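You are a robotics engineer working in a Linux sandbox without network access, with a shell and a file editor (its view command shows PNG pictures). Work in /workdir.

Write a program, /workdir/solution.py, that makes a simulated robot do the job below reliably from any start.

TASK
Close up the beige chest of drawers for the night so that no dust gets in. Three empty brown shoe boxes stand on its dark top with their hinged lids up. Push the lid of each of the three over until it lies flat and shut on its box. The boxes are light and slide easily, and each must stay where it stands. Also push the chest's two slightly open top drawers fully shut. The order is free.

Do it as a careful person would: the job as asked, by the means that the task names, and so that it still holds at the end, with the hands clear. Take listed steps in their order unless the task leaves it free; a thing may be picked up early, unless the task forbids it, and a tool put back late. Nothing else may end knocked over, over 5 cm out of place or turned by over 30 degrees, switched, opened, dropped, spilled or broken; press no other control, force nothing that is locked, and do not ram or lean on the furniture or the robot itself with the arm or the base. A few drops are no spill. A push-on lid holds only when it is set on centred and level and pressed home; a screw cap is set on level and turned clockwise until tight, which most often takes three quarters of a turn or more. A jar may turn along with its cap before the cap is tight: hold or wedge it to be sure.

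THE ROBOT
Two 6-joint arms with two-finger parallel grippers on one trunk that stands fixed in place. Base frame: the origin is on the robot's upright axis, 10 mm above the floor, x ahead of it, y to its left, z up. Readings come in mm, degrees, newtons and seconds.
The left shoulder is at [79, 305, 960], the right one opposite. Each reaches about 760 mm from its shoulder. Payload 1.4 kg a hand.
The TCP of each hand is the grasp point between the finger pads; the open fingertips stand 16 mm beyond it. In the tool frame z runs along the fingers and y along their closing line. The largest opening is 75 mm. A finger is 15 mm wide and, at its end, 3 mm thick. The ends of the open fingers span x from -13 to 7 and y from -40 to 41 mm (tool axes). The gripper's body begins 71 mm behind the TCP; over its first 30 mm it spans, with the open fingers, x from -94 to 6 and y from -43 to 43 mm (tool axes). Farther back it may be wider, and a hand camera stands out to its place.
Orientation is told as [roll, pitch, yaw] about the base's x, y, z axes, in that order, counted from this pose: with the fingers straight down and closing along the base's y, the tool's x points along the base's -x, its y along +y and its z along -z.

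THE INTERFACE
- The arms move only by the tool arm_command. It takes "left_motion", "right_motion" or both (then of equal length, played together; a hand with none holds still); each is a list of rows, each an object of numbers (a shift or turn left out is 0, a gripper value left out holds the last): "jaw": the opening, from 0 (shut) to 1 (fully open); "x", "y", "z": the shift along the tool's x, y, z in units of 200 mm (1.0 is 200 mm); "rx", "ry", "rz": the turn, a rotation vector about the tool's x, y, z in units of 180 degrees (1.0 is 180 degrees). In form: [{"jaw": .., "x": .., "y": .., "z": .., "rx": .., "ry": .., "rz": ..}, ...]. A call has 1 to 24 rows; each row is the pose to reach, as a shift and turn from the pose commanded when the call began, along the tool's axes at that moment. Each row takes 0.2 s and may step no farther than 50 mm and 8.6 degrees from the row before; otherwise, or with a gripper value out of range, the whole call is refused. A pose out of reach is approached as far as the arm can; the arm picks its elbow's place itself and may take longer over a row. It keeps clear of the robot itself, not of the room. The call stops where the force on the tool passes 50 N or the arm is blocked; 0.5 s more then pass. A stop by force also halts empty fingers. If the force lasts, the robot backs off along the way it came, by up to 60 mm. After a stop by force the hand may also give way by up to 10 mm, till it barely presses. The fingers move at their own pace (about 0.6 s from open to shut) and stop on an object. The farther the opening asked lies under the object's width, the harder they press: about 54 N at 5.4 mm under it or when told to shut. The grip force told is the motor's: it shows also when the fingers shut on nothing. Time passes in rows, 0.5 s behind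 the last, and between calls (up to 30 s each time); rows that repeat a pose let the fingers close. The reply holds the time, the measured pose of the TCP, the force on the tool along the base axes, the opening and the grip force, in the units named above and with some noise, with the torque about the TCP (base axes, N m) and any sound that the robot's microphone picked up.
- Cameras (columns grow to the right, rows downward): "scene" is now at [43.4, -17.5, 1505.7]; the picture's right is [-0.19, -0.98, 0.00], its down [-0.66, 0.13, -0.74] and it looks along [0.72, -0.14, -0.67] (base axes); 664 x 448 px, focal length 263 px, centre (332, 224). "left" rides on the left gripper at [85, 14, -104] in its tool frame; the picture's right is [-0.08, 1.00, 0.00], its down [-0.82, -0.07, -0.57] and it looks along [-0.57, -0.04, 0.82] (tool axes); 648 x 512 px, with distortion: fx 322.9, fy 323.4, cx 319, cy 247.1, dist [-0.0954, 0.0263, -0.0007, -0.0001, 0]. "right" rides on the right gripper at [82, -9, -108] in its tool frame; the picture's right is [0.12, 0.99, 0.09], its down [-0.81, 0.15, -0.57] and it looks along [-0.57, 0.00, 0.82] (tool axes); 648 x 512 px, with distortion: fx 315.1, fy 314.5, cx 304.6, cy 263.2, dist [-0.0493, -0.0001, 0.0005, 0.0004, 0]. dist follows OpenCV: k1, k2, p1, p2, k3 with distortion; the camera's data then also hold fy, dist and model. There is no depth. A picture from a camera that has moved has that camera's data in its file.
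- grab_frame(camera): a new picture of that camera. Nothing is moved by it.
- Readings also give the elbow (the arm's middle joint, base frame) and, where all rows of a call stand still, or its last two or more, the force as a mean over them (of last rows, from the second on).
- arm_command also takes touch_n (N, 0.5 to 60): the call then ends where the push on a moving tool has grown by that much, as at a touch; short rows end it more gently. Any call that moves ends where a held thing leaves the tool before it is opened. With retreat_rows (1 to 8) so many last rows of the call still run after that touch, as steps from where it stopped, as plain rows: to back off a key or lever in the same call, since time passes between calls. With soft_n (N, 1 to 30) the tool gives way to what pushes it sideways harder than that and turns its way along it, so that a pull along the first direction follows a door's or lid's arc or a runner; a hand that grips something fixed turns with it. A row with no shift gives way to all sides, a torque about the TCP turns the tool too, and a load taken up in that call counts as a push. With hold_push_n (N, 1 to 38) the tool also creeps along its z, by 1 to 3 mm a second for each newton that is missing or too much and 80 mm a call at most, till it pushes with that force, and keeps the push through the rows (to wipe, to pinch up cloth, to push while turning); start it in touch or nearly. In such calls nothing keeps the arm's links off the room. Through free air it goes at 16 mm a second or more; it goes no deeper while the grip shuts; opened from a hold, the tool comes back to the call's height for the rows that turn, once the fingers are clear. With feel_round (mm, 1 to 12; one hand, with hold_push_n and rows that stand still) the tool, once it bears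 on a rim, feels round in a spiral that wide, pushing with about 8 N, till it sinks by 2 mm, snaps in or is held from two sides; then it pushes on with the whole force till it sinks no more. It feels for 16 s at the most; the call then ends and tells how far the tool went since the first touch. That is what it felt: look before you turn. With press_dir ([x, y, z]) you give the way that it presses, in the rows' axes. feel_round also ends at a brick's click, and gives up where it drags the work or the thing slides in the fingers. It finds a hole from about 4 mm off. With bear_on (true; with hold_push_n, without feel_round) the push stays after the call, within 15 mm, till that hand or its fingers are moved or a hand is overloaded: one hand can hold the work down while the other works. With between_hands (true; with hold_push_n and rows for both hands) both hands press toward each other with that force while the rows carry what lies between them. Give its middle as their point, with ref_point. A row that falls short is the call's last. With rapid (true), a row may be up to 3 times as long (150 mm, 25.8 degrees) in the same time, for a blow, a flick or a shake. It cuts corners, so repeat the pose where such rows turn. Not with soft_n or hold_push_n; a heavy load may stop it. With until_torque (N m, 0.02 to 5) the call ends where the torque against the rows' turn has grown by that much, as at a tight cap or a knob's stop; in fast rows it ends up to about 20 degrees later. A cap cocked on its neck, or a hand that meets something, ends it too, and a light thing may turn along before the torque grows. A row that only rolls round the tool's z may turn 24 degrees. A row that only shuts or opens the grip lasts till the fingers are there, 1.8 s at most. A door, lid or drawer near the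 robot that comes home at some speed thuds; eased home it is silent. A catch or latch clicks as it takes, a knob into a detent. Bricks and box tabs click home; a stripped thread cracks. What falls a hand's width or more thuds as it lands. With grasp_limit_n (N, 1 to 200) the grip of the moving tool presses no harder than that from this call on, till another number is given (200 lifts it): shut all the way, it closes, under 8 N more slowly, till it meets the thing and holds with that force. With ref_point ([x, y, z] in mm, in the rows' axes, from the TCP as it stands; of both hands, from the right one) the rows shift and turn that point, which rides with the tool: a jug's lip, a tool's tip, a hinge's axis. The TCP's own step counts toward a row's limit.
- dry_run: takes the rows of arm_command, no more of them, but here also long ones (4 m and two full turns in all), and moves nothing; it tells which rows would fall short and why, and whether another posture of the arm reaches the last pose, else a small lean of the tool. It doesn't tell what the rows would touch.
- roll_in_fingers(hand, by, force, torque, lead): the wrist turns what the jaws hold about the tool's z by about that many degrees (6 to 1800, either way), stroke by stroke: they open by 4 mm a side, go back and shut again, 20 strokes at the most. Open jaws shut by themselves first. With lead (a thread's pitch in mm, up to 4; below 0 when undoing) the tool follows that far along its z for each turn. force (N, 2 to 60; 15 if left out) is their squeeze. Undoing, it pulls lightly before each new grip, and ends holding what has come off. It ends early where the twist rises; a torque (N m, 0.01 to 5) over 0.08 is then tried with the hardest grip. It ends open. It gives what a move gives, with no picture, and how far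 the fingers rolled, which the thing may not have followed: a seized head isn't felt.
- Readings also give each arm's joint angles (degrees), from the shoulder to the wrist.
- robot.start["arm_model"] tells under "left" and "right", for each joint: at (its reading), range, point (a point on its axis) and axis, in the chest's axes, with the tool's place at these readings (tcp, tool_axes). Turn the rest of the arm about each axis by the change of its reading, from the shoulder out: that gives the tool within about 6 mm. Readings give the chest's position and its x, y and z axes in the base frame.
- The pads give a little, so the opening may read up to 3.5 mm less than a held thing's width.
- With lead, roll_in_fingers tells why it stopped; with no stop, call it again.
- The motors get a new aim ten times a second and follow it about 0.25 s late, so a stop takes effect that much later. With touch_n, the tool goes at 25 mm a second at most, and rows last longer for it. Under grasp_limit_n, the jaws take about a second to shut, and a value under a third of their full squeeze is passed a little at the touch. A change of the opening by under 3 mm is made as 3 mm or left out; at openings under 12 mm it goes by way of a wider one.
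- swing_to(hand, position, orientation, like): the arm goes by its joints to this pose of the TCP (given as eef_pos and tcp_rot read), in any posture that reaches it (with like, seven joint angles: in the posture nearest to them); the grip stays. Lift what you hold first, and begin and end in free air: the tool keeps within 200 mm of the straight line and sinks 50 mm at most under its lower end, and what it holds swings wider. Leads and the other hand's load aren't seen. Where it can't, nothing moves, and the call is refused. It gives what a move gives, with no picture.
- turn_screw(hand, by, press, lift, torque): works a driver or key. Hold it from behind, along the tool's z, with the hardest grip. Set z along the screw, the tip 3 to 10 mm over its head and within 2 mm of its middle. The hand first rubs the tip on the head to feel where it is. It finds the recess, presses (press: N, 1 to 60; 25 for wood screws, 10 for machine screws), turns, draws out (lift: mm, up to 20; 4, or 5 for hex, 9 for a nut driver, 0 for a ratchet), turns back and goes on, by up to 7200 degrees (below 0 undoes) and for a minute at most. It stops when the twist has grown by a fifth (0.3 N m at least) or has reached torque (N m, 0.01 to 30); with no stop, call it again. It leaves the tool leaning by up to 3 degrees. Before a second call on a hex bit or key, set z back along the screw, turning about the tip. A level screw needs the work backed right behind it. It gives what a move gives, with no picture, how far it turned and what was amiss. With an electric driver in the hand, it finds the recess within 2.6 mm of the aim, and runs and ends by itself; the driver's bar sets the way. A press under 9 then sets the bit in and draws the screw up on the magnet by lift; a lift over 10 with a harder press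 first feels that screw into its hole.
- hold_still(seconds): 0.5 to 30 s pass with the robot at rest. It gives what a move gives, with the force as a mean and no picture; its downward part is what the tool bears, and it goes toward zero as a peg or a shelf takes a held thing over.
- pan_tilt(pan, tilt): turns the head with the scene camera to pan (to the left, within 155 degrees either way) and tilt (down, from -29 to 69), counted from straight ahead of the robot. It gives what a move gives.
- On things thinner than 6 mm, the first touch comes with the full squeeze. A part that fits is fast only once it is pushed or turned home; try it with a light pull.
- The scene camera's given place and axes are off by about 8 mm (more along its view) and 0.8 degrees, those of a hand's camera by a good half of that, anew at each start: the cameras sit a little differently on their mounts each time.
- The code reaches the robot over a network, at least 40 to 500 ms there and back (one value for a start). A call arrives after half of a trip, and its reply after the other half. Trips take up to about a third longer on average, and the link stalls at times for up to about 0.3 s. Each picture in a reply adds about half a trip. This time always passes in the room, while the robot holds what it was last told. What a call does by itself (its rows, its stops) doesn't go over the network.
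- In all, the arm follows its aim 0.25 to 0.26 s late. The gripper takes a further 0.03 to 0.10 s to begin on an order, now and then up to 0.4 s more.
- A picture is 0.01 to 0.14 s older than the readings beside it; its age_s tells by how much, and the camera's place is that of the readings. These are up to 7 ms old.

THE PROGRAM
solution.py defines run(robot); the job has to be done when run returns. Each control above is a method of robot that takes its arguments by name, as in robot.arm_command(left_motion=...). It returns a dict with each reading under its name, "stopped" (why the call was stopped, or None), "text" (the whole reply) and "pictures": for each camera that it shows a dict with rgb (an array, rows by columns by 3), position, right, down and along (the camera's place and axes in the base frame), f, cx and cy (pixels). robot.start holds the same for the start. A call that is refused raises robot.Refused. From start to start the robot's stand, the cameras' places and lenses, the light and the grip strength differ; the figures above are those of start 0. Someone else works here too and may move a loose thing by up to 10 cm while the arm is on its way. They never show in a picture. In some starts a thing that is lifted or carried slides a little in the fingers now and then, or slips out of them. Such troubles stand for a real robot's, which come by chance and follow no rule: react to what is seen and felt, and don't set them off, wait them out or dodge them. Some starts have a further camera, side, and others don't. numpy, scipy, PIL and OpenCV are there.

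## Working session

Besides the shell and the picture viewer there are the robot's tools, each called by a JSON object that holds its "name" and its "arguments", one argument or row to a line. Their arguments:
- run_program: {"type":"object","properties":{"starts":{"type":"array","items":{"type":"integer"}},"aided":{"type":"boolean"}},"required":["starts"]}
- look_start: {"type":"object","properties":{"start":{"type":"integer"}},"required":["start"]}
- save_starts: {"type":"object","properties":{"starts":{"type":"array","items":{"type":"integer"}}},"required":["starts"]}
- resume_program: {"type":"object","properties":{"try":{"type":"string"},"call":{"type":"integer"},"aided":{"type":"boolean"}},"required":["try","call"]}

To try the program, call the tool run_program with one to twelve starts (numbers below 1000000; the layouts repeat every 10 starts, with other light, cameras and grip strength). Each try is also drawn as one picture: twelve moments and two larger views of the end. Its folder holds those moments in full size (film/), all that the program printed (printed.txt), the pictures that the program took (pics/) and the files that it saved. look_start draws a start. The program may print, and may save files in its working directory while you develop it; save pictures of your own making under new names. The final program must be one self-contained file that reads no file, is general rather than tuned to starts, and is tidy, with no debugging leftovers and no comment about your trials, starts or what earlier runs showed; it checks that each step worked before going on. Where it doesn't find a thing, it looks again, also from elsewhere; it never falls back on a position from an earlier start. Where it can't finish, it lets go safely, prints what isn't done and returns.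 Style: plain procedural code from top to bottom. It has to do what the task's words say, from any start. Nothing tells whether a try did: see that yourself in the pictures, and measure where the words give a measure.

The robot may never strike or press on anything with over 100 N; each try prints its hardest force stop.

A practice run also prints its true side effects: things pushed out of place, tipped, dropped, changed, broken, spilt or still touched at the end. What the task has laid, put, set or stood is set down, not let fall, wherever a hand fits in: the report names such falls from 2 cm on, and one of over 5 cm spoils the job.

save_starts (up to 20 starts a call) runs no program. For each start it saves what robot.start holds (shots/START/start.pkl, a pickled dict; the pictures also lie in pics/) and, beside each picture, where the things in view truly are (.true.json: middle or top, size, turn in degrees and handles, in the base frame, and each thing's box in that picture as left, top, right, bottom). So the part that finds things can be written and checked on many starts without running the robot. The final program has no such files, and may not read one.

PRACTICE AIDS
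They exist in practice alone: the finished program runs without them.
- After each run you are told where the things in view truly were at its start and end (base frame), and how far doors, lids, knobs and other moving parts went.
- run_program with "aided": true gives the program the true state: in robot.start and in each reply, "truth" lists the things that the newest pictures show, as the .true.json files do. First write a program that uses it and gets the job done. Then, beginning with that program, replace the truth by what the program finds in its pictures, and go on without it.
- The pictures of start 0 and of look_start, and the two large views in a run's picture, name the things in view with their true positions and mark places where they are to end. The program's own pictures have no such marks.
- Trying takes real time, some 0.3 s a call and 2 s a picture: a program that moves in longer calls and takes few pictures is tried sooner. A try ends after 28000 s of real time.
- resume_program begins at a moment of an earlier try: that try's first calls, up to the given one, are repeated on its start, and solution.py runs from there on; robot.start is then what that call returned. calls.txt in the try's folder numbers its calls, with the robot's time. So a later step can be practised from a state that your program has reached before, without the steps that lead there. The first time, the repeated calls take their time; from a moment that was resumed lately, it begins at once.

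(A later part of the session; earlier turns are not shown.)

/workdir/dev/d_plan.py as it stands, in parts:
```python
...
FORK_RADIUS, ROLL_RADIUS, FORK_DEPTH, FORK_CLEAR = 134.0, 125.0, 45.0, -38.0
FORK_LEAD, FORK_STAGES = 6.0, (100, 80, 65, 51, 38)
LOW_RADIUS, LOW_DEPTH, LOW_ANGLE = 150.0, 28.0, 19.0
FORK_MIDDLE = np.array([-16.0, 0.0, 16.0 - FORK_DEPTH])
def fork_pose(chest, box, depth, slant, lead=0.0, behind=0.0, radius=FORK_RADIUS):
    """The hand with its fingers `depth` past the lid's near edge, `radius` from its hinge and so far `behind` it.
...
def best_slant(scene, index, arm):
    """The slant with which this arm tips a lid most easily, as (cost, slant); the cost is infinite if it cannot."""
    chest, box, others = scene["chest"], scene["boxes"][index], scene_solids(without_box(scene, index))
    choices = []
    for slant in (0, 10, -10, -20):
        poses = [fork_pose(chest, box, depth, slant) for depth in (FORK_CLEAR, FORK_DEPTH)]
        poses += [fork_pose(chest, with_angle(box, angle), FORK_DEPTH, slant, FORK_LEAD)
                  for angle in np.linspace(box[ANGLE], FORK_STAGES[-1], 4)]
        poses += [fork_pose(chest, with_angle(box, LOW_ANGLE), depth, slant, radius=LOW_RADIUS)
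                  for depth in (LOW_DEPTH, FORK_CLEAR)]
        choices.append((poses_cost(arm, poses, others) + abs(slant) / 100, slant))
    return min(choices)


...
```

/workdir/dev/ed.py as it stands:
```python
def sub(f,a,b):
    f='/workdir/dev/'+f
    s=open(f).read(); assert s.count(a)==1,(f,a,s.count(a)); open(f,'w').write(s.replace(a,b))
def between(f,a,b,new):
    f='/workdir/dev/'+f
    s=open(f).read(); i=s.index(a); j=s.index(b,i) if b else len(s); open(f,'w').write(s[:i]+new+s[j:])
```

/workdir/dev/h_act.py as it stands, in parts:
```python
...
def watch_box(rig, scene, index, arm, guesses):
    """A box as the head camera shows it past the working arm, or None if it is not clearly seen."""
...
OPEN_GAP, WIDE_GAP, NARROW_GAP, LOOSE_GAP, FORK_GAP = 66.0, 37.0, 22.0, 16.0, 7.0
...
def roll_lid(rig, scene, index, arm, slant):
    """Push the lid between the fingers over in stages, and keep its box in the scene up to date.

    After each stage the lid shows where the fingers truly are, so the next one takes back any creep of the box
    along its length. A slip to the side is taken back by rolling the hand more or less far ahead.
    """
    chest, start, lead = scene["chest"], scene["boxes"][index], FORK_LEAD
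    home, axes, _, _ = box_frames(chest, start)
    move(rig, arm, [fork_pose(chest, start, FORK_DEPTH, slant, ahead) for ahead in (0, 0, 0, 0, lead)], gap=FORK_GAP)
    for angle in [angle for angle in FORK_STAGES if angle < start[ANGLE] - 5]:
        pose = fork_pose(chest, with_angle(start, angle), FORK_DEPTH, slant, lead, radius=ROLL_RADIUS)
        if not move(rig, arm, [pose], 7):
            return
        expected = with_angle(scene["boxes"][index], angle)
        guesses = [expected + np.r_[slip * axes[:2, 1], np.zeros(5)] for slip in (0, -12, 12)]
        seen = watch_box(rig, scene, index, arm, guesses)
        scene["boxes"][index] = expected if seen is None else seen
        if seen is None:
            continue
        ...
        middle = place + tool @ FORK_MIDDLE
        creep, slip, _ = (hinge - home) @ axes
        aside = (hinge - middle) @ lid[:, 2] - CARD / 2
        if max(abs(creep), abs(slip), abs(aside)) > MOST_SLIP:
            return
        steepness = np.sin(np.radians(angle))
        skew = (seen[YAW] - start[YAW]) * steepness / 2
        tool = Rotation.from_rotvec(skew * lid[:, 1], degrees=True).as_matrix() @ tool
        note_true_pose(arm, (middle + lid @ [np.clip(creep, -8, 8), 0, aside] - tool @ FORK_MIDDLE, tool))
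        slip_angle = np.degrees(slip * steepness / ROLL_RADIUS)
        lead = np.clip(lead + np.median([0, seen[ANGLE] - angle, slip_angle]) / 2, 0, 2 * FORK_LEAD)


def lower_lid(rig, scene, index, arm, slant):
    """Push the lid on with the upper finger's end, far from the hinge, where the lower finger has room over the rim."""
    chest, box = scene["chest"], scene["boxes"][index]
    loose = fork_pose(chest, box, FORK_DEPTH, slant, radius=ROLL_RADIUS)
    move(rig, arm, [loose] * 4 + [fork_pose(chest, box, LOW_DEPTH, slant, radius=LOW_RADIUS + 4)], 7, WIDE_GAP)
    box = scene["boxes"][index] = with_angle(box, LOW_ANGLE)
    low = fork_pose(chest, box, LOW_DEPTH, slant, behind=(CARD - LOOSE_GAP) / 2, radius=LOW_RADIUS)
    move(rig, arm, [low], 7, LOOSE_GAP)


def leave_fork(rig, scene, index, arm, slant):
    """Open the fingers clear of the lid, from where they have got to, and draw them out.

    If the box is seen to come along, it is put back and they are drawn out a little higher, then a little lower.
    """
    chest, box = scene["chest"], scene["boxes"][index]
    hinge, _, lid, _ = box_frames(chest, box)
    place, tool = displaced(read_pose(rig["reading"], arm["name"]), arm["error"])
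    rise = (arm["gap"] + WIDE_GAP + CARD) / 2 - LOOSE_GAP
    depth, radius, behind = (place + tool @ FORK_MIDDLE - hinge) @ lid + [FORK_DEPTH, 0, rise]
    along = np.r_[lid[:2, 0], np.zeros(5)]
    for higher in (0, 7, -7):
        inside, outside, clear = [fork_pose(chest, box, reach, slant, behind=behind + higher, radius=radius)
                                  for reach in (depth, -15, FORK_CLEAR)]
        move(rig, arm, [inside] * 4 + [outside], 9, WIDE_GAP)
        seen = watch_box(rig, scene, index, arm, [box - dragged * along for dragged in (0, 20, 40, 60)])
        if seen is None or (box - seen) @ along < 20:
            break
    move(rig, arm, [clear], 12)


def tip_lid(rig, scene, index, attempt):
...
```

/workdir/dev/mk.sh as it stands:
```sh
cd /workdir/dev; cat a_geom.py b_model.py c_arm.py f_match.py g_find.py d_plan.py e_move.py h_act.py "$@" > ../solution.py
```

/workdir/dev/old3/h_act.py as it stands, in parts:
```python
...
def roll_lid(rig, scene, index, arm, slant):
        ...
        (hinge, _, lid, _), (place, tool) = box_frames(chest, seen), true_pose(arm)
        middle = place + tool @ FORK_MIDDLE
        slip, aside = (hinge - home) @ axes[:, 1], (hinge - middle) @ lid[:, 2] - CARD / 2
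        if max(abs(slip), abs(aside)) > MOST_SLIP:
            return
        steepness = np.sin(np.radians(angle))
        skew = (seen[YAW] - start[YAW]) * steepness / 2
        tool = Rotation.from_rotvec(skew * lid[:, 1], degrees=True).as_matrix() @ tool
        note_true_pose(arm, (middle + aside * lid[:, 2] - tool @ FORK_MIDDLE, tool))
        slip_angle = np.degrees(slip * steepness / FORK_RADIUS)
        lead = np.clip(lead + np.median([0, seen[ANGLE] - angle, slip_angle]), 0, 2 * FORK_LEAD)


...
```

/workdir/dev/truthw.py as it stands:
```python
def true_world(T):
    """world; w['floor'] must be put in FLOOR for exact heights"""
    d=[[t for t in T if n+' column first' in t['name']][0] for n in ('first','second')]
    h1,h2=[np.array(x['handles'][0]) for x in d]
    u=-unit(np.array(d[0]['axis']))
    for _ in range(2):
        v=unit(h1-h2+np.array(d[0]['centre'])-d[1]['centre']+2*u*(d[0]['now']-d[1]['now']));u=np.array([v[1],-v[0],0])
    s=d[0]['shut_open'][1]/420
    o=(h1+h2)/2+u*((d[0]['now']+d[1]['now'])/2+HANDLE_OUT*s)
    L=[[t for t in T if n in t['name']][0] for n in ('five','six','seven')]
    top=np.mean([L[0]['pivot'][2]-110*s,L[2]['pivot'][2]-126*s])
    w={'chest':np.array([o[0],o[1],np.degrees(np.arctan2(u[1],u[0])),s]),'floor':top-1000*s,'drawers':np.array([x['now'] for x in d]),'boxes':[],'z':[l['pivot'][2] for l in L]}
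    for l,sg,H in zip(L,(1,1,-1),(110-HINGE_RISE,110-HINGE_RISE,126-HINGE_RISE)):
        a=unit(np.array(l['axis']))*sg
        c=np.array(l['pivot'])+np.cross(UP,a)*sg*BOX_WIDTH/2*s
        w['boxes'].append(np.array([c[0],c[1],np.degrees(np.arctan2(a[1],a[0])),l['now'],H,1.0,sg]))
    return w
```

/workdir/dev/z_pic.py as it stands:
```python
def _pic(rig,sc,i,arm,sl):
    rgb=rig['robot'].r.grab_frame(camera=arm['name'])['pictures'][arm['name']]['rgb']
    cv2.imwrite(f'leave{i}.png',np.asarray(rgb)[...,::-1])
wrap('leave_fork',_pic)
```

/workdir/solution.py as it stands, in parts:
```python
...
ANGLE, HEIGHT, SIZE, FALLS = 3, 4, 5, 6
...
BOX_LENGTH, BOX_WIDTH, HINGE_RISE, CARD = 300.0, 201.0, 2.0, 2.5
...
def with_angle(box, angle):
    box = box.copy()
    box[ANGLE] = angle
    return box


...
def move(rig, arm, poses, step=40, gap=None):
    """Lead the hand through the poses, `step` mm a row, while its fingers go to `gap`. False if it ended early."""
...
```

```bash
cd /workdir/dev && python - <<'E'
from ed import *
sub('d_plan.py','LOW_RADIUS, LOW_DEPTH, LOW_ANGLE = 150.0, 28.0, 19.0','LOW_RADIUS, LOW_DEPTH, LOW_STAGES = 150.0, 25.0, (28, 19)')
sub('d_plan.py','with_angle(box, LOW_ANGLE)','with_angle(box, LOW_STAGES[-1])')
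sub('h_act.py','''    After each stage the lid shows where the fingers truly are, so the next one takes back any creep of the box
    along its length. A slip to the side is taken back by rolling the hand more or less far ahead.
    """
    chest, start, lead = scene["chest"], scene["boxes"][index], FORK_LEAD
''','''    After each stage the lid shows where the fingers truly are. A slip of the box to the side is taken back by
    rolling the hand more or less far ahead, and a creep along its length is met by reaching in more or less far.
    """
    chest, start, lead, depth = scene["chest"], scene["boxes"][index], FORK_LEAD, FORK_DEPTH
''')
sub('h_act.py','with_angle(start, angle), FORK_DEPTH, slant, lead, radius','with_angle(start, angle), depth, slant, lead, radius')
sub('h_act.py','(middle + lid @ [np.clip(creep, -8, 8), 0, aside] - tool @ FORK_MIDDLE, tool))','(middle + aside * lid[:, 2] - tool @ FORK_MIDDLE, tool))')
sub('h_act.py',''' / 2, 0, 2 * FORK_LEAD)
''',''' / 2, 0, 2 * FORK_LEAD)
        depth = np.clip(depth - creep, FORK_DEPTH - 8, FORK_DEPTH + 8)
''')
s=open('h_act.py').read()
a=s.index('def lower_lid');b=s.index('def leave_fork')
s=s[:a]+'''def lower_lid(rig, scene, index, arm, slant):
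    """Push the lid on with the upper finger's end, far from the hinge, where the lower finger has room over the rim."""
    chest, box, short = scene["chest"], scene["boxes"][index], 0
    loose = fork_pose(chest, box, FORK_DEPTH, slant, radius=ROLL_RADIUS)
    move(rig, arm, [loose] * 4 + [fork_pose(chest, box, LOW_DEPTH, slant, radius=LOW_RADIUS + 3)], 7, WIDE_GAP)
    for angle in LOW_STAGES:
        aimed, expected = with_angle(box, angle - short), with_angle(box, angle)
        pose = fork_pose(chest, aimed, LOW_DEPTH, slant, behind=(CARD - LOOSE_GAP) / 2, radius=LOW_RADIUS)
        move(rig, arm, [pose], 7, LOOSE_GAP)
        seen = watch_box(rig, scene, index, arm, [expected])
        scene["boxes"][index] = expected if seen is None else seen
        short = np.clip(scene["boxes"][index][ANGLE] - angle, -5, 5)


'''+s[b:]
open('h_act.py','w').write(s)
sub('h_act.py','(depth, -15, FORK_CLEAR)','(depth, FORK_CLEAR / 2, FORK_CLEAR)')
sub('h_act.py','(box - seen) @ along < 20','(box - seen) @ along < 15')
sub('h_act.py','''    move(rig, arm, [clear], 12)
''','''    move(rig, arm, [clear], 12)
    arm["gap"] = LOOSE_GAP
''')
E
sh mk.sh truthw.py z_log.py z_pic.py; python -c "import ast;ast.parse(open('/workdir/solution.py').read())"; grep -n LOW_ANGLE ../solution.py
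```

```text
(no output)
```

{"name": "run_program", "arguments": {
  "starts": [41,4777,4666,3777,26,3999,48,1099],
  "aided": true
}}

```text
start 41: the program ran to its end; ended at 332 s after 159 calls; force stops 0; side effects: none; picture: runs/039_start41/film.png
truly, at the start (base frame, mm): size thirty-five praia box lid middle [610.0, 347.0, 1176.0], turned to 97.0 degrees (shut 0.0, open 165.0); size thirty-seven praia box lid middle [581.0, 21.0, 1192.0], turned to 87.6 degrees (shut 0.0, open 165.0); size thirty-six praia box lid middle [569.0, 92.0, 1177.0], turned to 96.0 degrees (shut 0.0, open 165.0); insole chest second column first drawer middle [557.0, -43.0, 796.0], slid to 57.3 (shut 0.0, open 401.0); insole chest first column first drawer middle [612.0, 419.0, 796.0], slid to 57.3 (shut 0.0, open 401.0); shoe box middle [591.0, 195.0, 1010.0], turned 168.0 degrees; shoe box middle [620.0, 453.0, 1010.0], turned 174.0 degrees; soda crystals tub middle [583.0, -324.0, 1018.0], turned 29.0 degrees; lid middle [583.0, -324.0, 1077.0], turned 29.0 degrees; insole middle [578.0, 308.0, 743.0], turned 172.0 degrees; insole chest third column first drawer middle [558.0, -513.0, 796.0], slid to 0.0 (shut 0.0, open 401.0); insole middle [592.0, 422.0, 743.0], turned 172.0 degrees; insole middle [550.0, 73.0, 743.0], turned 174.0 degrees; shoe box middle [564.0, -65.0, 1017.0], turned -11.0 degrees
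truly, at the end (base frame, mm): size thirty-five praia box lid middle [612.0, 445.0, 1060.0], turned to -0.0 degrees (shut 0.0, open 165.0); size thirty-seven praia box lid middle [560.0, -82.0, 1075.0], turned to -0.0 degrees (shut 0.0, open 165.0); size thirty-six praia box lid middle [581.0, 210.0, 1060.0], turned to -0.0 degrees (shut 0.0, open 165.0); insole chest second column first drawer middle [614.0, -50.0, 796.0], slid to -0.0 (shut 0.0, open 401.0); insole chest first column first drawer middle [669.0, 413.0, 796.0], slid to -0.0 (shut 0.0, open 401.0); shoe last middle [-346.0, 482.0, 1022.0], turned -97.0 degrees; shoe last middle [-346.0, 484.0, 1112.0], turned 83.0 degrees
truly, parts that move: size thirty-five praia box lid turns from 0 (shut) to 165 (open) degrees: 97 at the start, -0 to 97 on the way, -0 at the end; size thirty-seven praia box lid turns from 0 (shut) to 165 (open) degrees: 87.6 at the start, -0 to 87.6 on the way, -0 at the end; size thirty-six praia box lid turns from 0 (shut) to 165 (open) degrees: 96 at the start, -0 to 96 on the way, -0 at the end; insole chest second column first drawer slides from 0 (shut) to 401 (open) mm: 57.3 at the start, -0 to 57.3 on the way, -0 at the end; insole chest first column first drawer slides from 0 (shut) to 401 (open) mm: 57.3 at the start, -0 to 57.3 on the way, -0 at the end; insole chest third column first drawer slides from 0 (shut) to 401 (open) mm: 0 at the start, 0 to 0 on the way, 0 at the end; insole chest first column second drawer slides from 0 (shut) to 401 (open) mm: 0 at the start, 0 to 0 on the way, 0 at the end; insole chest second column second drawer slides from 0 (shut) to 401 (open) mm: 0 at the start, 0 to 0 on the way, 0 at the end
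END [-0. -0.] [-0. -0. -0.] moved [28.7 15.3  0.8] yaw [-6.9 -3.6  0.6]

start 4777: the program ran to its end; ended at 374 s after 156 calls; force stops 0; side effects: none; picture: runs/039_start4777/film.png
truly, at the start (base frame, mm): size thirty-five praia box lid middle [594.0, -130.0, 1263.0], turned to 91.8 degrees (shut 0.0, open 165.0); size thirty-seven praia box lid middle [583.0, -514.0, 1277.0], turned to 80.1 degrees (shut 0.0, open 165.0); size thirty-six praia box lid middle [600.0, -424.0, 1263.0], turned to 91.1 degrees (shut 0.0, open 165.0); insole chest second column first drawer middle [579.0, -568.0, 854.0], slid to 61.5 (shut 0.0, open 431.0); insole chest first column first drawer middle [593.0, -68.0, 854.0], slid to 61.5 (shut 0.0, open 431.0); shoe box middle [576.0, -592.0, 1091.0], turned -5.0 degrees; shoe box middle [594.0, -323.0, 1083.0], turned -176.0 degrees; insole middle [560.0, -445.0, 797.0], turned 179.0 degrees; insole middle [557.0, -568.0, 797.0], turned 179.0 degrees; insole middle [574.0, 55.0, 797.0], turned 180.0 degrees; shoe box middle [601.0, -27.0, 1083.0], turned 176.0 degrees
truly, at the end (base frame, mm): size thirty-five praia box lid middle [604.0, -16.0, 1137.0], turned to -0.0 degrees (shut 0.0, open 165.0); size thirty-seven praia box lid middle [580.0, -592.0, 1153.0], turned to -0.0 degrees (shut 0.0, open 165.0); size thirty-six praia box lid middle [595.0, -303.0, 1137.0], turned to -0.0 degrees (shut 0.0, open 165.0); insole chest second column first drawer middle [641.0, -570.0, 854.0], slid to -0.0 (shut 0.0, open 431.0); insole chest first column first drawer middle [654.0, -70.0, 854.0], slid to -0.0 (shut 0.0, open 431.0)
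truly, parts that move: size thirty-five praia box lid turns from 0 (shut) to 165 (open) degrees: 91.8 at the start, -0 to 91.8 on the way, -0 at the end; size thirty-seven praia box lid turns from 0 (shut) to 165 (open) degrees: 80.1 at the start, -0 to 80.1 on the way, -0 at the end; size thirty-six praia box lid turns from 0 (shut) to 165 (open) degrees: 91.1 at the start, -0 to 91.1 on the way, -0 at the end; insole chest second column first drawer slides from 0 (shut) to 431 (open) mm: 61.5 at the start, -0 to 61.5 on the way, -0 at the end; insole chest first column first drawer slides from 0 (shut) to 431 (open) mm: 61.5 at the start, -0 to 61.5 on the way, -0 at the end; insole chest first column second drawer slides from 0 (shut) to 431 (open) mm: 0 at the start, 0 to 0 on the way, 0 at the end; insole chest second column second drawer slides from 0 (shut) to 431 (open) mm: 0 at the start, 0 to 0 on the way, 0 at the end
END [-0. -0.] [-0. -0. -0.] moved [ 8.3  2.3 19.1] yaw [-1.7 -0.6  2.9]

start 4666: the program ran to its end; ended at 306 s after 153 calls; force stops 0; side effects: none; picture: runs/039_start4666/film.png
truly, at the start (base frame, mm): size thirty-five praia box lid middle [548.0, 464.0, 1143.0], turned to 87.1 degrees (shut 0.0, open 165.0); size thirty-seven praia box lid middle [552.0, 93.0, 1156.0], turned to 79.9 degrees (shut 0.0, open 165.0); size thirty-six praia box lid middle [553.0, 193.0, 1143.0], turned to 85.5 degrees (shut 0.0, open 165.0); insole chest second column first drawer middle [559.0, 55.0, 775.0], slid to 55.4 (shut 0.0, open 388.0); insole chest first column first drawer middle [544.0, 506.0, 775.0], slid to 55.4 (shut 0.0, open 388.0); shoe box middle [542.0, 548.0, 982.0], turned -176.0 degrees; insole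 chest third column first drawer middle [629.0, -393.0, 775.0], slid to 0.0 (shut 0.0, open 388.0); insole middle [542.0, -56.0, 724.0], turned -175.0 degrees; shoe box middle [551.0, 274.0, 982.0], turned -178.0 degrees; shoe box middle [561.0, 23.0, 989.0], turned 8.0 degrees; insole middle [524.0, 505.0, 724.0], turned -179.0 degrees; insole middle [528.0, 394.0, 724.0], turned -179.0 degrees; insole middle [521.0, 616.0, 724.0], turned -177.0 degrees; insole middle [539.0, 55.0, 724.0], turned -177.0 degrees
truly, at the end (base frame, mm): size thirty-five praia box lid middle [544.0, 565.0, 1030.0], turned to -0.0 degrees (shut 0.0, open 165.0); size thirty-seven praia box lid middle [566.0, 4.0, 1045.0], turned to -0.0 degrees (shut 0.0, open 165.0); size thirty-six praia box lid middle [551.0, 289.0, 1030.0], turned to -0.0 degrees (shut 0.0, open 165.0); insole chest second column first drawer middle [614.0, 57.0, 775.0], slid to -0.0 (shut 0.0, open 388.0); insole chest first column first drawer middle [599.0, 507.0, 775.0], slid to -0.0 (shut 0.0, open 388.0)
truly, parts that move: size thirty-five praia box lid turns from 0 (shut) to 165 (open) degrees: 87.1 at the start, -0 to 87.1 on the way, -0 at the end; size thirty-seven praia box lid turns from 0 (shut) to 165 (open) degrees: 79.9 at the start, -0 to 79.9 on the way, -0 at the end; size thirty-six praia box lid turns from 0 (shut) to 165 (open) degrees: 85.5 at the start, -0 to 85.5 on the way, -0 at the end; insole chest second column first drawer slides from 0 (shut) to 388 (open) mm: 55.4 at the start, -0 to 55.4 on the way, -0 at the end; insole chest first column first drawer slides from 0 (shut) to 388 (open) mm: 55.4 at the start, -0 to 55.4 on the way, -0 at the end; insole chest third column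 first drawer slides from 0 (shut) to 388 (open) mm: 0 at the start, 0 to 0 on the way, 0 at the end; insole chest first column second drawer slides from 0 (shut) to 388 (open) mm: 0 at the start, 0 to 0 on the way, 0 at the end; insole chest third column second drawer slides from 0 (shut) to 388 (open) mm: 0 at the start, 0 to 0 on the way, 0 at the end
END [-0. -0.] [-0. -0. -0.] moved [3.8 2.1 1.7] yaw [-1.7 -3.4 -1.1]

start 3777: the program ran to its end; ended at 330 s after 158 calls; force stops 0; side effects: none; picture: runs/039_start3777/film.png
truly, at the start (base frame, mm): size thirty-five praia box lid middle [594.0, -130.0, 1263.0], turned to 91.8 degrees (shut 0.0, open 165.0); size thirty-seven praia box lid middle [583.0, -514.0, 1277.0], turned to 80.1 degrees (shut 0.0, open 165.0); size thirty-six praia box lid middle [600.0, -424.0, 1263.0], turned to 91.1 degrees (shut 0.0, open 165.0); insole chest second column first drawer middle [579.0, -568.0, 854.0], slid to 61.5 (shut 0.0, open 431.0); insole chest first column first drawer middle [593.0, -68.0, 854.0], slid to 61.5 (shut 0.0, open 431.0); shoe box middle [576.0, -592.0, 1091.0], turned -5.0 degrees; shoe box middle [594.0, -323.0, 1083.0], turned -176.0 degrees; insole middle [560.0, -445.0, 797.0], turned 179.0 degrees; insole middle [557.0, -568.0, 797.0], turned 179.0 degrees; insole middle [574.0, 55.0, 797.0], turned 180.0 degrees; shoe box middle [601.0, -27.0, 1083.0], turned 176.0 degrees
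truly, at the end (base frame, mm): size thirty-five praia box lid middle [610.0, -4.0, 1137.0], turned to -0.0 degrees (shut 0.0, open 165.0); size thirty-seven praia box lid middle [582.0, -613.0, 1153.0], turned to -0.0 degrees (shut 0.0, open 165.0); size thirty-six praia box lid middle [597.0, -298.0, 1137.0], turned to -0.0 degrees (shut 0.0, open 165.0); insole chest second column first drawer middle [641.0, -570.0, 854.0], slid to -0.0 (shut 0.0, open 431.0); insole chest first column first drawer middle [654.0, -70.0, 854.0], slid to -0.0 (shut 0.0, open 431.0)
truly, parts that move: size thirty-five praia box lid turns from 0 (shut) to 165 (open) degrees: 91.8 at the start, -0 to 91.8 on the way, -0 at the end; size thirty-seven praia box lid turns from 0 (shut) to 165 (open) degrees: 80.1 at the start, -0 to 80.1 on the way, -0 at the end; size thirty-six praia box lid turns from 0 (shut) to 165 (open) degrees: 91.1 at the start, -0 to 91.1 on the way, -0 at the end; insole chest second column first drawer slides from 0 (shut) to 431 (open) mm: 61.5 at the start, -0 to 61.5 on the way, -0 at the end; insole chest first column first drawer slides from 0 (shut) to 431 (open) mm: 61.5 at the start, -0 to 61.5 on the way, -0 at the end; insole chest first column second drawer slides from 0 (shut) to 431 (open) mm: 0 at the start, 0 to 0 on the way, 0 at the end; insole chest second column second drawer slides from 0 (shut) to 431 (open) mm: 0 at the start, 0 to 0 on the way, 0 at the end
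END [-0. -0.] [-0. -0. -0.] moved [7.7 6.1 5.7] yaw [-2.3 -3.4  4.6]

start 26: the program ran to its end; ended at 320 s after 156 calls; force stops 0; side effects: none; picture: runs/039_start26/film.png
truly, at the start (base frame, mm): size thirty-five praia box lid middle [548.0, 464.0, 1143.0], turned to 87.1 degrees (shut 0.0, open 165.0); size thirty-seven praia box lid middle [552.0, 93.0, 1156.0], turned to 79.9 degrees (shut 0.0, open 165.0); size thirty-six praia box lid middle [553.0, 193.0, 1143.0], turned to 85.5 degrees (shut 0.0, open 165.0); insole chest second column first drawer middle [559.0, 55.0, 775.0], slid to 55.4 (shut 0.0, open 388.0); insole chest first column first drawer middle [544.0, 506.0, 775.0], slid to 55.4 (shut 0.0, open 388.0); shoe box middle [542.0, 548.0, 982.0], turned -176.0 degrees; insole chest third column first drawer middle [629.0, -393.0, 775.0], slid to 0.0 (shut 0.0, open 388.0); insole middle [542.0, -56.0, 724.0], turned -175.0 degrees; shoe box middle [551.0, 274.0, 982.0], turned -178.0 degrees; shoe box middle [561.0, 23.0, 989.0], turned 8.0 degrees; insole middle [524.0, 505.0, 724.0], turned -179.0 degrees; insole middle [528.0, 394.0, 724.0], turned -179.0 degrees; insole middle [521.0, 616.0, 724.0], turned -177.0 degrees; insole middle [539.0, 55.0, 724.0], turned -177.0 degrees
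truly, at the end (base frame, mm): size thirty-five praia box lid middle [540.0, 571.0, 1030.0], turned to -0.0 degrees (shut 0.0, open 165.0); size thirty-seven praia box lid middle [564.0, 2.0, 1045.0], turned to -0.0 degrees (shut 0.0, open 165.0); size thirty-six praia box lid middle [553.0, 291.0, 1030.0], turned to -0.0 degrees (shut 0.0, open 165.0); insole chest second column first drawer middle [614.0, 57.0, 775.0], slid to -0.0 (shut 0.0, open 388.0); insole chest first column first drawer middle [599.0, 507.0, 775.0], slid to -0.0 (shut 0.0, open 388.0)
truly, parts that move: size thirty-five praia box lid turns from 0 (shut) to 165 (open) degrees: 87.1 at the start, -0 to 87.1 on the way, -0 at the end; size thirty-seven praia box lid turns from 0 (shut) to 165 (open) degrees: 79.9 at the start, -0 to 79.9 on the way, -0 at the end; size thirty-six praia box lid turns from 0 (shut) to 165 (open) degrees: 85.5 at the start, -0 to 85.5 on the way, -0 at the end; insole chest second column first drawer slides from 0 (shut) to 388 (open) mm: 55.4 at the start, -0 to 55.4 on the way, -0 at the end; insole chest first column first drawer slides from 0 (shut) to 388 (open) mm: 55.4 at the start, -0 to 55.4 on the way, -0 at the end; insole chest third column first drawer slides from 0 (shut) to 388 (open) mm: 0 at the start, 0 to 0 on the way, 0 at the end; insole chest first column second drawer slides from 0 (shut) to 388 (open) mm: 0 at the start, 0 to 0 on the way, 0 at the end; insole chest second column second drawer slides from 0 (shut) to 388 (open) mm: 0 at the start, 0 to 0 on the way, 0 at the end
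END [-0. -0.] [-0. -0. -0.] moved [6.5 1.5 3.6] yaw [-4.6 -4.   1.7]

start 3999: the program ran to its end; ended at 320 s after 157 calls; force stops 0; side effects: none; picture: runs/039_start3999/film.png
truly, at the start (base frame, mm): size thirty-five praia box lid middle [574.0, 206.0, 1171.0], turned to 89.9 degrees (shut 0.0, open 165.0); size thirty-seven praia box lid middle [572.0, -143.0, 1186.0], turned to 93.0 degrees (shut 0.0, open 165.0); size thirty-six praia box lid middle [584.0, -89.0, 1169.0], turned to 101.8 degrees (shut 0.0, open 165.0); insole chest second column first drawer middle [579.0, -206.0, 789.0], slid to 57.4 (shut 0.0, open 402.0); insole chest first column first drawer middle [575.0, 260.0, 789.0], slid to 57.4 (shut 0.0, open 402.0); insole middle [559.0, -322.0, 736.0], turned -177.0 degrees; shoe box middle [578.0, -241.0, 1011.0], turned 4.0 degrees; insole middle [558.0, -207.0, 736.0], turned -179.0 degrees; shoe box middle [573.0, 299.0, 1003.0], turned -180.0 degrees; insole middle [557.0, -92.0, 736.0], turned -178.0 degrees; insole middle [553.0, 375.0, 736.0], turned -178.0 degrees
truly, at the end (base frame, mm): size thirty-five praia box lid middle [575.0, 318.0, 1053.0], turned to -0.0 degrees (shut 0.0, open 165.0); size thirty-seven praia box lid middle [579.0, -261.0, 1068.0], turned to -0.0 degrees (shut 0.0, open 165.0); size thirty-six praia box lid middle [587.0, 43.0, 1053.0], turned to -0.0 degrees (shut 0.0, open 165.0); insole chest second column first drawer middle [636.0, -206.0, 789.0], slid to -0.0 (shut 0.0, open 402.0); insole chest first column first drawer middle [632.0, 261.0, 789.0], slid to -0.0 (shut 0.0, open 402.0)
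truly, parts that move: size thirty-five praia box lid turns from 0 (shut) to 165 (open) degrees: 89.9 at the start, -0 to 89.9 on the way, -0 at the end; size thirty-seven praia box lid turns from 0 (shut) to 165 (open) degrees: 93 at the start, -0 to 93 on the way, -0 at the end; size thirty-six praia box lid turns from 0 (shut) to 165 (open) degrees: 101.8 at the start, -0 to 102 on the way, -0 at the end; insole chest second column first drawer slides from 0 (shut) to 402 (open) mm: 57.4 at the start, -0 to 57.4 on the way, -0 at the end; insole chest first column first drawer slides from 0 (shut) to 402 (open) mm: 57.4 at the start, -0 to 57.4 on the way, -0 at the end; insole chest first column second drawer slides from 0 (shut) to 402 (open) mm: 0 at the start, 0 to 0 on the way, 0 at the end; insole chest second column second drawer slides from 0 (shut) to 402 (open) mm: 0 at the start, 0 to 0 on the way, 0 at the end
END [-0. -0.] [-0. -0. -0.] moved [1.2 5.2 2.6] yaw [-2.9 -2.9  2.9]

start 48: the program ran to its end; ended at 372 s after 161 calls; force stops 0; side effects: none; picture: runs/039_start48/film.png
truly, at the start (base frame, mm): size thirty-five praia box lid middle [659.0, 182.0, 1172.0], turned to 86.0 degrees (shut 0.0, open 165.0); size thirty-seven praia box lid middle [648.0, -153.0, 1186.0], turned to 100.1 degrees (shut 0.0, open 165.0); size thirty-six praia box lid middle [646.0, -102.0, 1172.0], turned to 96.0 degrees (shut 0.0, open 165.0); insole chest second column first drawer middle [652.0, -240.0, 794.0], slid to 56.8 (shut 0.0, open 398.0); insole chest first column first drawer middle [659.0, 222.0, 794.0], slid to 56.8 (shut 0.0, open 398.0); insole middle [630.0, -353.0, 742.0], turned -178.0 degrees; insole middle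 [632.0, -240.0, 742.0], turned -180.0 degrees; shoe box middle [649.0, -265.0, 1014.0], turned 1.0 degrees; insole middle [641.0, 336.0, 742.0], turned -180.0 degrees; shoe box middle [662.0, 266.0, 1006.0], turned 178.0 degrees; insole middle [639.0, 223.0, 742.0], turned 178.0 degrees; insole middle [634.0, -126.0, 742.0], turned -180.0 degrees; insole middle [637.0, 109.0, 742.0], turned 178.0 degrees; water bottle middle [669.0, -498.0, 1056.0], turned -118.0 degrees
truly, at the end (base frame, mm): size thirty-five praia box lid middle [655.0, 296.0, 1056.0], turned to -0.0 degrees (shut 0.0, open 165.0); size thirty-seven praia box lid middle [644.0, -278.0, 1071.0], turned to -0.0 degrees (shut 0.0, open 165.0); size thirty-six praia box lid middle [657.0, 16.0, 1056.0], turned to -0.0 degrees (shut 0.0, open 165.0); insole chest second column first drawer middle [709.0, -241.0, 794.0], slid to -0.0 (shut 0.0, open 398.0); insole chest first column first drawer middle [716.0, 222.0, 794.0], slid to -0.0 (shut 0.0, open 398.0)
truly, parts that move: size thirty-five praia box lid turns from 0 (shut) to 165 (open) degrees: 86 at the start, -0 to 86 on the way, -0 at the end; size thirty-seven praia box lid turns from 0 (shut) to 165 (open) degrees: 100.1 at the start, -0 to 100.1 on the way, -0 at the end; size thirty-six praia box lid turns from 0 (shut) to 165 (open) degrees: 96 at the start, -0 to 96 on the way, -0 at the end; insole chest second column first drawer slides from 0 (shut) to 398 (open) mm: 56.8 at the start, -0 to 56.8 on the way, -0 at the end; insole chest first column first drawer slides from 0 (shut) to 398 (open) mm: 56.8 at the start, -0 to 56.8 on the way, -0 at the end; insole chest first column second drawer slides from 0 (shut) to 398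 (open) mm: 0 at the start, 0 to 0 on the way, 0 at the end; insole chest second column second drawer slides from 0 (shut) to 398 (open) mm: 0 at the start, 0 to 0 on the way, 0 at the end
END [-0. -0.] [-0. -0. -0.] moved [14.3  5.7  7.9] yaw [-5.8 -1.7  1.1]

start 1099: the program ran to its end; ended at 343 s after 157 calls; force stops 0; side effects: none; picture: runs/039_start1099/film.png
truly, at the start (base frame, mm): size thirty-five praia box lid middle [574.0, 206.0, 1171.0], turned to 89.9 degrees (shut 0.0, open 165.0); size thirty-seven praia box lid middle [572.0, -143.0, 1186.0], turned to 93.0 degrees (shut 0.0, open 165.0); size thirty-six praia box lid middle [584.0, -89.0, 1169.0], turned to 101.8 degrees (shut 0.0, open 165.0); insole chest second column first drawer middle [579.0, -206.0, 789.0], slid to 57.4 (shut 0.0, open 402.0); insole chest first column first drawer middle [575.0, 260.0, 789.0], slid to 57.4 (shut 0.0, open 402.0); insole middle [559.0, -322.0, 736.0], turned -177.0 degrees; shoe box middle [578.0, -241.0, 1011.0], turned 4.0 degrees; insole middle [558.0, -207.0, 736.0], turned -179.0 degrees; shoe box middle [573.0, 299.0, 1003.0], turned -180.0 degrees; insole middle [557.0, -92.0, 736.0], turned -178.0 degrees; insole middle [553.0, 375.0, 736.0], turned -178.0 degrees
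truly, at the end (base frame, mm): size thirty-five praia box lid middle [575.0, 320.0, 1053.0], turned to -0.0 degrees (shut 0.0, open 165.0); size thirty-seven praia box lid middle [567.0, -234.0, 1068.0], turned to -0.0 degrees (shut 0.0, open 165.0); size thirty-six praia box lid middle [588.0, 45.0, 1053.0], turned to -0.0 degrees (shut 0.0, open 165.0); insole chest second column first drawer middle [636.0, -206.0, 789.0], slid to -0.0 (shut 0.0, open 402.0); insole chest first column first drawer middle [632.0, 261.0, 789.0], slid to -0.0 (shut 0.0, open 402.0)
truly, parts that move: size thirty-five praia box lid turns from 0 (shut) to 165 (open) degrees: 89.9 at the start, -0 to 89.9 on the way, -0 at the end; size thirty-seven praia box lid turns from 0 (shut) to 165 (open) degrees: 93 at the start, -0 to 93 on the way, -0 at the end; size thirty-six praia box lid turns from 0 (shut) to 165 (open) degrees: 101.8 at the start, -0 to 101.8 on the way, -0 at the end; insole chest second column first drawer slides from 0 (shut) to 402 (open) mm: 57.4 at the start, -0 to 57.4 on the way, -0 at the end; insole chest first column first drawer slides from 0 (shut) to 402 (open) mm: 57.4 at the start, -0 to 57.4 on the way, -0 at the end; insole chest first column second drawer slides from 0 (shut) to 402 (open) mm: 0 at the start, 0 to 0 on the way, 0 at the end; insole chest second column second drawer slides from 0 (shut) to 402 (open) mm: 0 at the start, 0 to 0 on the way, 0 at the end
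END [-0. -0.] [-0. -0. -0.] moved [ 3.   4.7 28.9] yaw [-3.4 -4.6  9.3]
```

```bash
cd /workdir/dev && python brief2.py '039*' | grep -v '^press_lid . 0 . [0-9]*°([-0-9,]*) -0°([-0-9,]*) $'; sh mk.sh truthw.py && cp ../solution.py sol_t.py; python t_depth.py '039*' | sed 's/believed.*sighted/s/; s/  */ /g'
```

```text
## 039_start1099
tip_lid 0 0 l 90°(0,0,0) S98[-13,-10,14] S97 90°(0,2,-1) 83°(-3,7,-2) 68°(-2,10,-2) 54°(-3,10,-3) 39°(-2,10,-3) 30°(-5,12,-3) 18°(-5,12,-3) 
tip_lid 1 0 r 102°(0,0,0) S93[13,-11,-3] S99 76°(-3,-12,-2) 69°(-1,9,-4) 54°(-1,9,-4) 40°(-1,9,-4) 40°(-2,9,-4) 25°(-2,12,-5) 19°(-2,12,-5) 
tip_lid 2 0 r 93°(0,0,0) S93[11,-11,-2] S99 88°(-1,-5,4) 75°(-7,-10,6) wNone 60°(-12,-11,6) wNone 52°(-16,2,9) 36°(-16,-12,6) 36°(-24,-8,8) 28°(-28,-2,9) 18°(-28,-1,9) 
## 039_start26
tip_lid 0 0 l 87°(0,0,0) S96[-8,6,-3] S99 87°(0,1,0) 76°(-1,-9,-2) 63°(-5,-1,-2) 54°(-7,8,-3) 41°(-6,12,-3) 29°(-8,18,-5) 18°(-8,18,-5) 
tip_lid 1 0 l 86°(0,0,0) S96[-4,-1,-2] S95 86°(1,1,0) 81°(1,5,-1) 65°(-1,7,-2) 51°(-1,8,-3) 39°(-3,7,-3) 32°(-5,10,-4) 18°(-5,10,-4) 17°(-5,10,-4) 
tip_lid 2 0 r 80°(0,0,0) S95[23,-3,-13] S99 80°(0,1,0) 66°(0,2,1) 52°(1,2,1) 37°(1,2,1) 28°(0,5,1) 22°(-4,8,2) 
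## 039_start3777
tip_lid 0 0 r 92°(0,0,0) S94[-1,3,-4] S94 92°(0,-6,1) 80°(-1,-3,-2) 68°(-5,10,-4) 53°(1,8,-2) 40°(2,8,-2)^2 40°(2,7,-2) 30°(2,10,-2) 18°(2,11,-2) 
tip_lid 1 0 r 91°(0,0,0) S93[4,-2,0] S91 77°(0,-8,-1) 62°(-3,-1,-1) 54°(-4,9,-2) 39°(-1,11,-3) 28°(-1,14,-3) 19°(-2,14,-3) 
tip_lid 2 0 r 80°(0,0,0) S91[-2,-8,0] S98 80°(0,-3,-1) 68°(-4,-5,2) 55°(-8,10,5) 41°(-2,11,4) 28°(-2,14,5) 18°(-2,14,5) 
## 039_start3999
tip_lid 0 0 l 90°(0,0,0) S95[-14,6,3] S98 82°(0,6,-1) 67°(-2,8,-2) 53°(-2,8,-2) 40°(-3,8,-3) 30°(-4,8,-3) 18°(-4,8,-3) 
tip_lid 1 0 r 102°(0,0,0) S94[10,-2,-4] S100 81°(-2,-1,-3) 67°(-2,6,-4) 51°(-1,5,-3) 37°(0,4,-2) 26°(0,5,-3) 19°(0,5,-3) 
tip_lid 2 0 r 93°(0,0,0) S91[10,1,0] S100 wNone 93°(0,-1,-1) 78°(-1,-9,1) 60°(-3,-6,0) 51°(-4,2,1) 38°(-5,5,2) 29°(-7,8,2) 18°(-7,10,3) 
## 039_start41
tip_lid 0 0 l 97°(0,0,0) S96[10,4,-3] S98 97°(0,-1,0) 83°(-2,-6,-2)^10 66°(-17,-10,-6) 47°(-16,-7,-6)^4 36°(-16,-3,-6)^11 35°(-20,-9,-7) 24°(-20,-9,-7) 18°(-20,-9,-7) 
tip_lid 1 0 l 96°(0,0,0) S97[12,-8,-3] S99 79°(-8,-1,-3) 63°(-16,0,-2) 51°(-17,2,-3) 38°(-17,2,-3) 37°(-20,4,-4) 25°(-21,3,-4) 19°(-21,3,-4) 
tip_lid 2 0 l 88°(0,0,0) S94[8,-4,-7] S98 88°(1,-4,-1) 83°(-1,-2,-1)^3 64°(-1,-1,0) 50°(-1,1,1) 38°(-1,2,1) 38°(-1,1,1) 28°(-1,1,1) 19°(-1,1,1) 
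press_lid 1 0 l 19°(-21,3,-4) -0°(-21,3,-4) -0°(-20,4,-4) 
## 039_start4666
tip_lid 0 0 l 87°(0,0,0) S98[0,5,-2] S96 87°(0,1,0) 81°(0,5,-1) 65°(-1,4,-1) 51°(0,3,-1) 39°(0,4,-1)^2 39°(-1,5,-2) 28°(-1,5,-2) 18°(-1,5,-2) 
tip_lid 1 0 l 86°(0,0,0) S96[3,-8,0] S97 85°(0,4,-1) 80°(1,7,-1) 66°(0,8,-2) 51°(-1,4,-3) 38°(-4,4,-3) 30°(-4,4,-3) 19°(-5,6,-3) 
tip_lid 2 0 r 80°(0,0,0) S96[11,0,-13] S98 79°(0,0,0) 78°(0,4,1) 66°(-2,12,2) 45°(-1,-5,-1) 38°(-1,-4,-1) 27°(-1,-4,-1) 20°(-1,-4,-1) 
press_lid 0 0 l 18°(-1,5,-2) -0°(0,5,-2) -0°(-3,2,-2) -0°(1,4,-2) 
## 039_start4777
tip_lid 0 0 r 92°(0,0,0) S93[4,-15,-10] S97 92°(0,-2,1) 74°(0,-15,0) 62°(0,-7,-1) 48°(-1,-6,-1) 38°(-1,-4,-2) 27°(-1,-4,-2) 19°(-1,-4,-2) 18°(-1,-4,-2) 
tip_lid 1 0 r 91°(0,0,0) S95[0,-20,-9] S99 90°(0,4,-1) 80°(0,4,-1) 65°(0,4,-1) 51°(0,4,-1) 37°(1,2,-1) 28°(1,2,-1) 19°(1,2,-1) 
tip_lid 2 0 r 80°(0,0,0) S92[-6,-23,-8] S99 80°(1,-5,-1) 63°(-3,-15,2) 46°(-2,-11,3) 34°(-2,-11,3) 27°(-2,-11,3) 19°(-2,-11,3) 
## 039_start48
tip_lid 0 0 l 86°(0,0,0) S97[-4,11,5] S97 75°(-1,-8,0) 63°(-5,-2,-1) 51°(-11,3,-2) 44°(-12,17,-4) 27°(-17,27,-6) 18°(-17,27,-6) 17°(-17,27,-6) 
tip_lid 1 0 l 96°(0,0,0) S94[-7,-4,3] S99 96°(0,6,-1) 80°(-3,4,-1) 63°(-3,0,-1) 55°(-5,13,-3) 34°(-6,-2,-1) 31°(-6,0,-2) 21°(-8,1,-2) 
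tip_lid 2 0 r 100°(0,0,0) S97[12,4,-13] S97 100°(0,-1,0) 73°(-2,-13,2) 62°(-5,-8,1) 56°(-10,18,5) 32°(-7,-5,1)^2 32°(-7,-2,1) 32°(-8,-2,1) 18°(-8,-2,1) 
start1099 0 lid 19 s [ 27. 148. 5.] seen [ 31. 153. -2.]
start1099 1 lid 20 s [ 28. 152. 4.] seen [ 29. 151. -3.]
start1099 2 lid 19 s [ 31. 143. 0.] seen [ 38. 150. -5.]
9_start26 0 lid 18 s [ 27. 148. 2.] seen [ 26. 143. -6.]
9_start26 1 lid 17 s [ 28. 144. 2.] seen [ 32. 151. -7.]
9_start26 2 lid 22 s [ 24. 145. 3.] seen [ 34. 152. -5.]
start3777 0 lid 19 s [ 31. 150. 0.] seen [ 38. 148. -7.]
start3777 1 lid 19 s [ 27. 146. 2.] seen [ 39. 155. -8.]
start3777 2 lid 18 s [ 25. 156. -3.] seen [ 35. 157. -5.]
start3999 0 lid 19 s [ 27. 151. -2.] seen [ 27. 148. -2.]
start3999 1 lid 19 s [ 25. 148. 6.] seen [ 28. 143. -4.]
start3999 2 lid 19 s [ 26. 149. -5.] seen [ 37. 150. -6.]
9_start41 0 lid 19 s [ 35. 163. 9.] seen [ 36. 167. 0.]
9_start41 1 lid 20 s [ 29. 151. 6.] seen [ 28. 163. -2.]
9_start41 2 lid 19 s [ 28. 157. 4.] seen [ 34. 159. -11.]
start4666 0 lid 18 s [ 26. 147. 1.] seen [ 32. 149. -2.]
start4666 1 lid 19 s [ 27. 141. -3.] seen [ 33. 153. -3.]
start4666 2 lid 20 s [ 23. 140. 2.] seen [ 40. 139. -2.]
start4777 0 lid 19 s [ 28. 152. -5.] seen [ 33. 148. -3.]
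start4777 1 lid 19 s [ 26. 144. -2.] seen [ 35. 153. -3.]
start4777 2 lid 18 s [ 27. 156. -5.] seen [ 22. 152. -11.]
9_start48 0 lid 18 s [ 26. 141. 7.] seen [ 13. 122. 5.]
9_start48 1 lid 21 s [ 26. 141. -5.] seen [ 24. 156. -7.]
9_start48 2 lid 18 s [ 27. 146. -4.] seen [ 28. 142. -7.]
```

```bash
cd /workdir/dev && sh mk.sh && cd .. && awk 'length>120' solution.py | wc -l; wc -l solution.py; grep -n "truth" solution.py; cp solution.py dev/final_v6.txt; python - <<'E'
import ast,re
src=open('/workdir/solution.py').read()
t=ast.parse(src)
names=set()
for n in t.body:
    if isinstance(n,ast.FunctionDef): names.add(n.name)
    elif isinstance(n,ast.Assign):
        for x in n.targets:
            for y in ast.walk(x):
                if isinstance(y,ast.Name): names.add(y.id)
for n in sorted(names):
    if len(re.findall(r'\b'+n+r'\b',src))<2: print('unused',n)
E
```

```text
0
1226 solution.py
```

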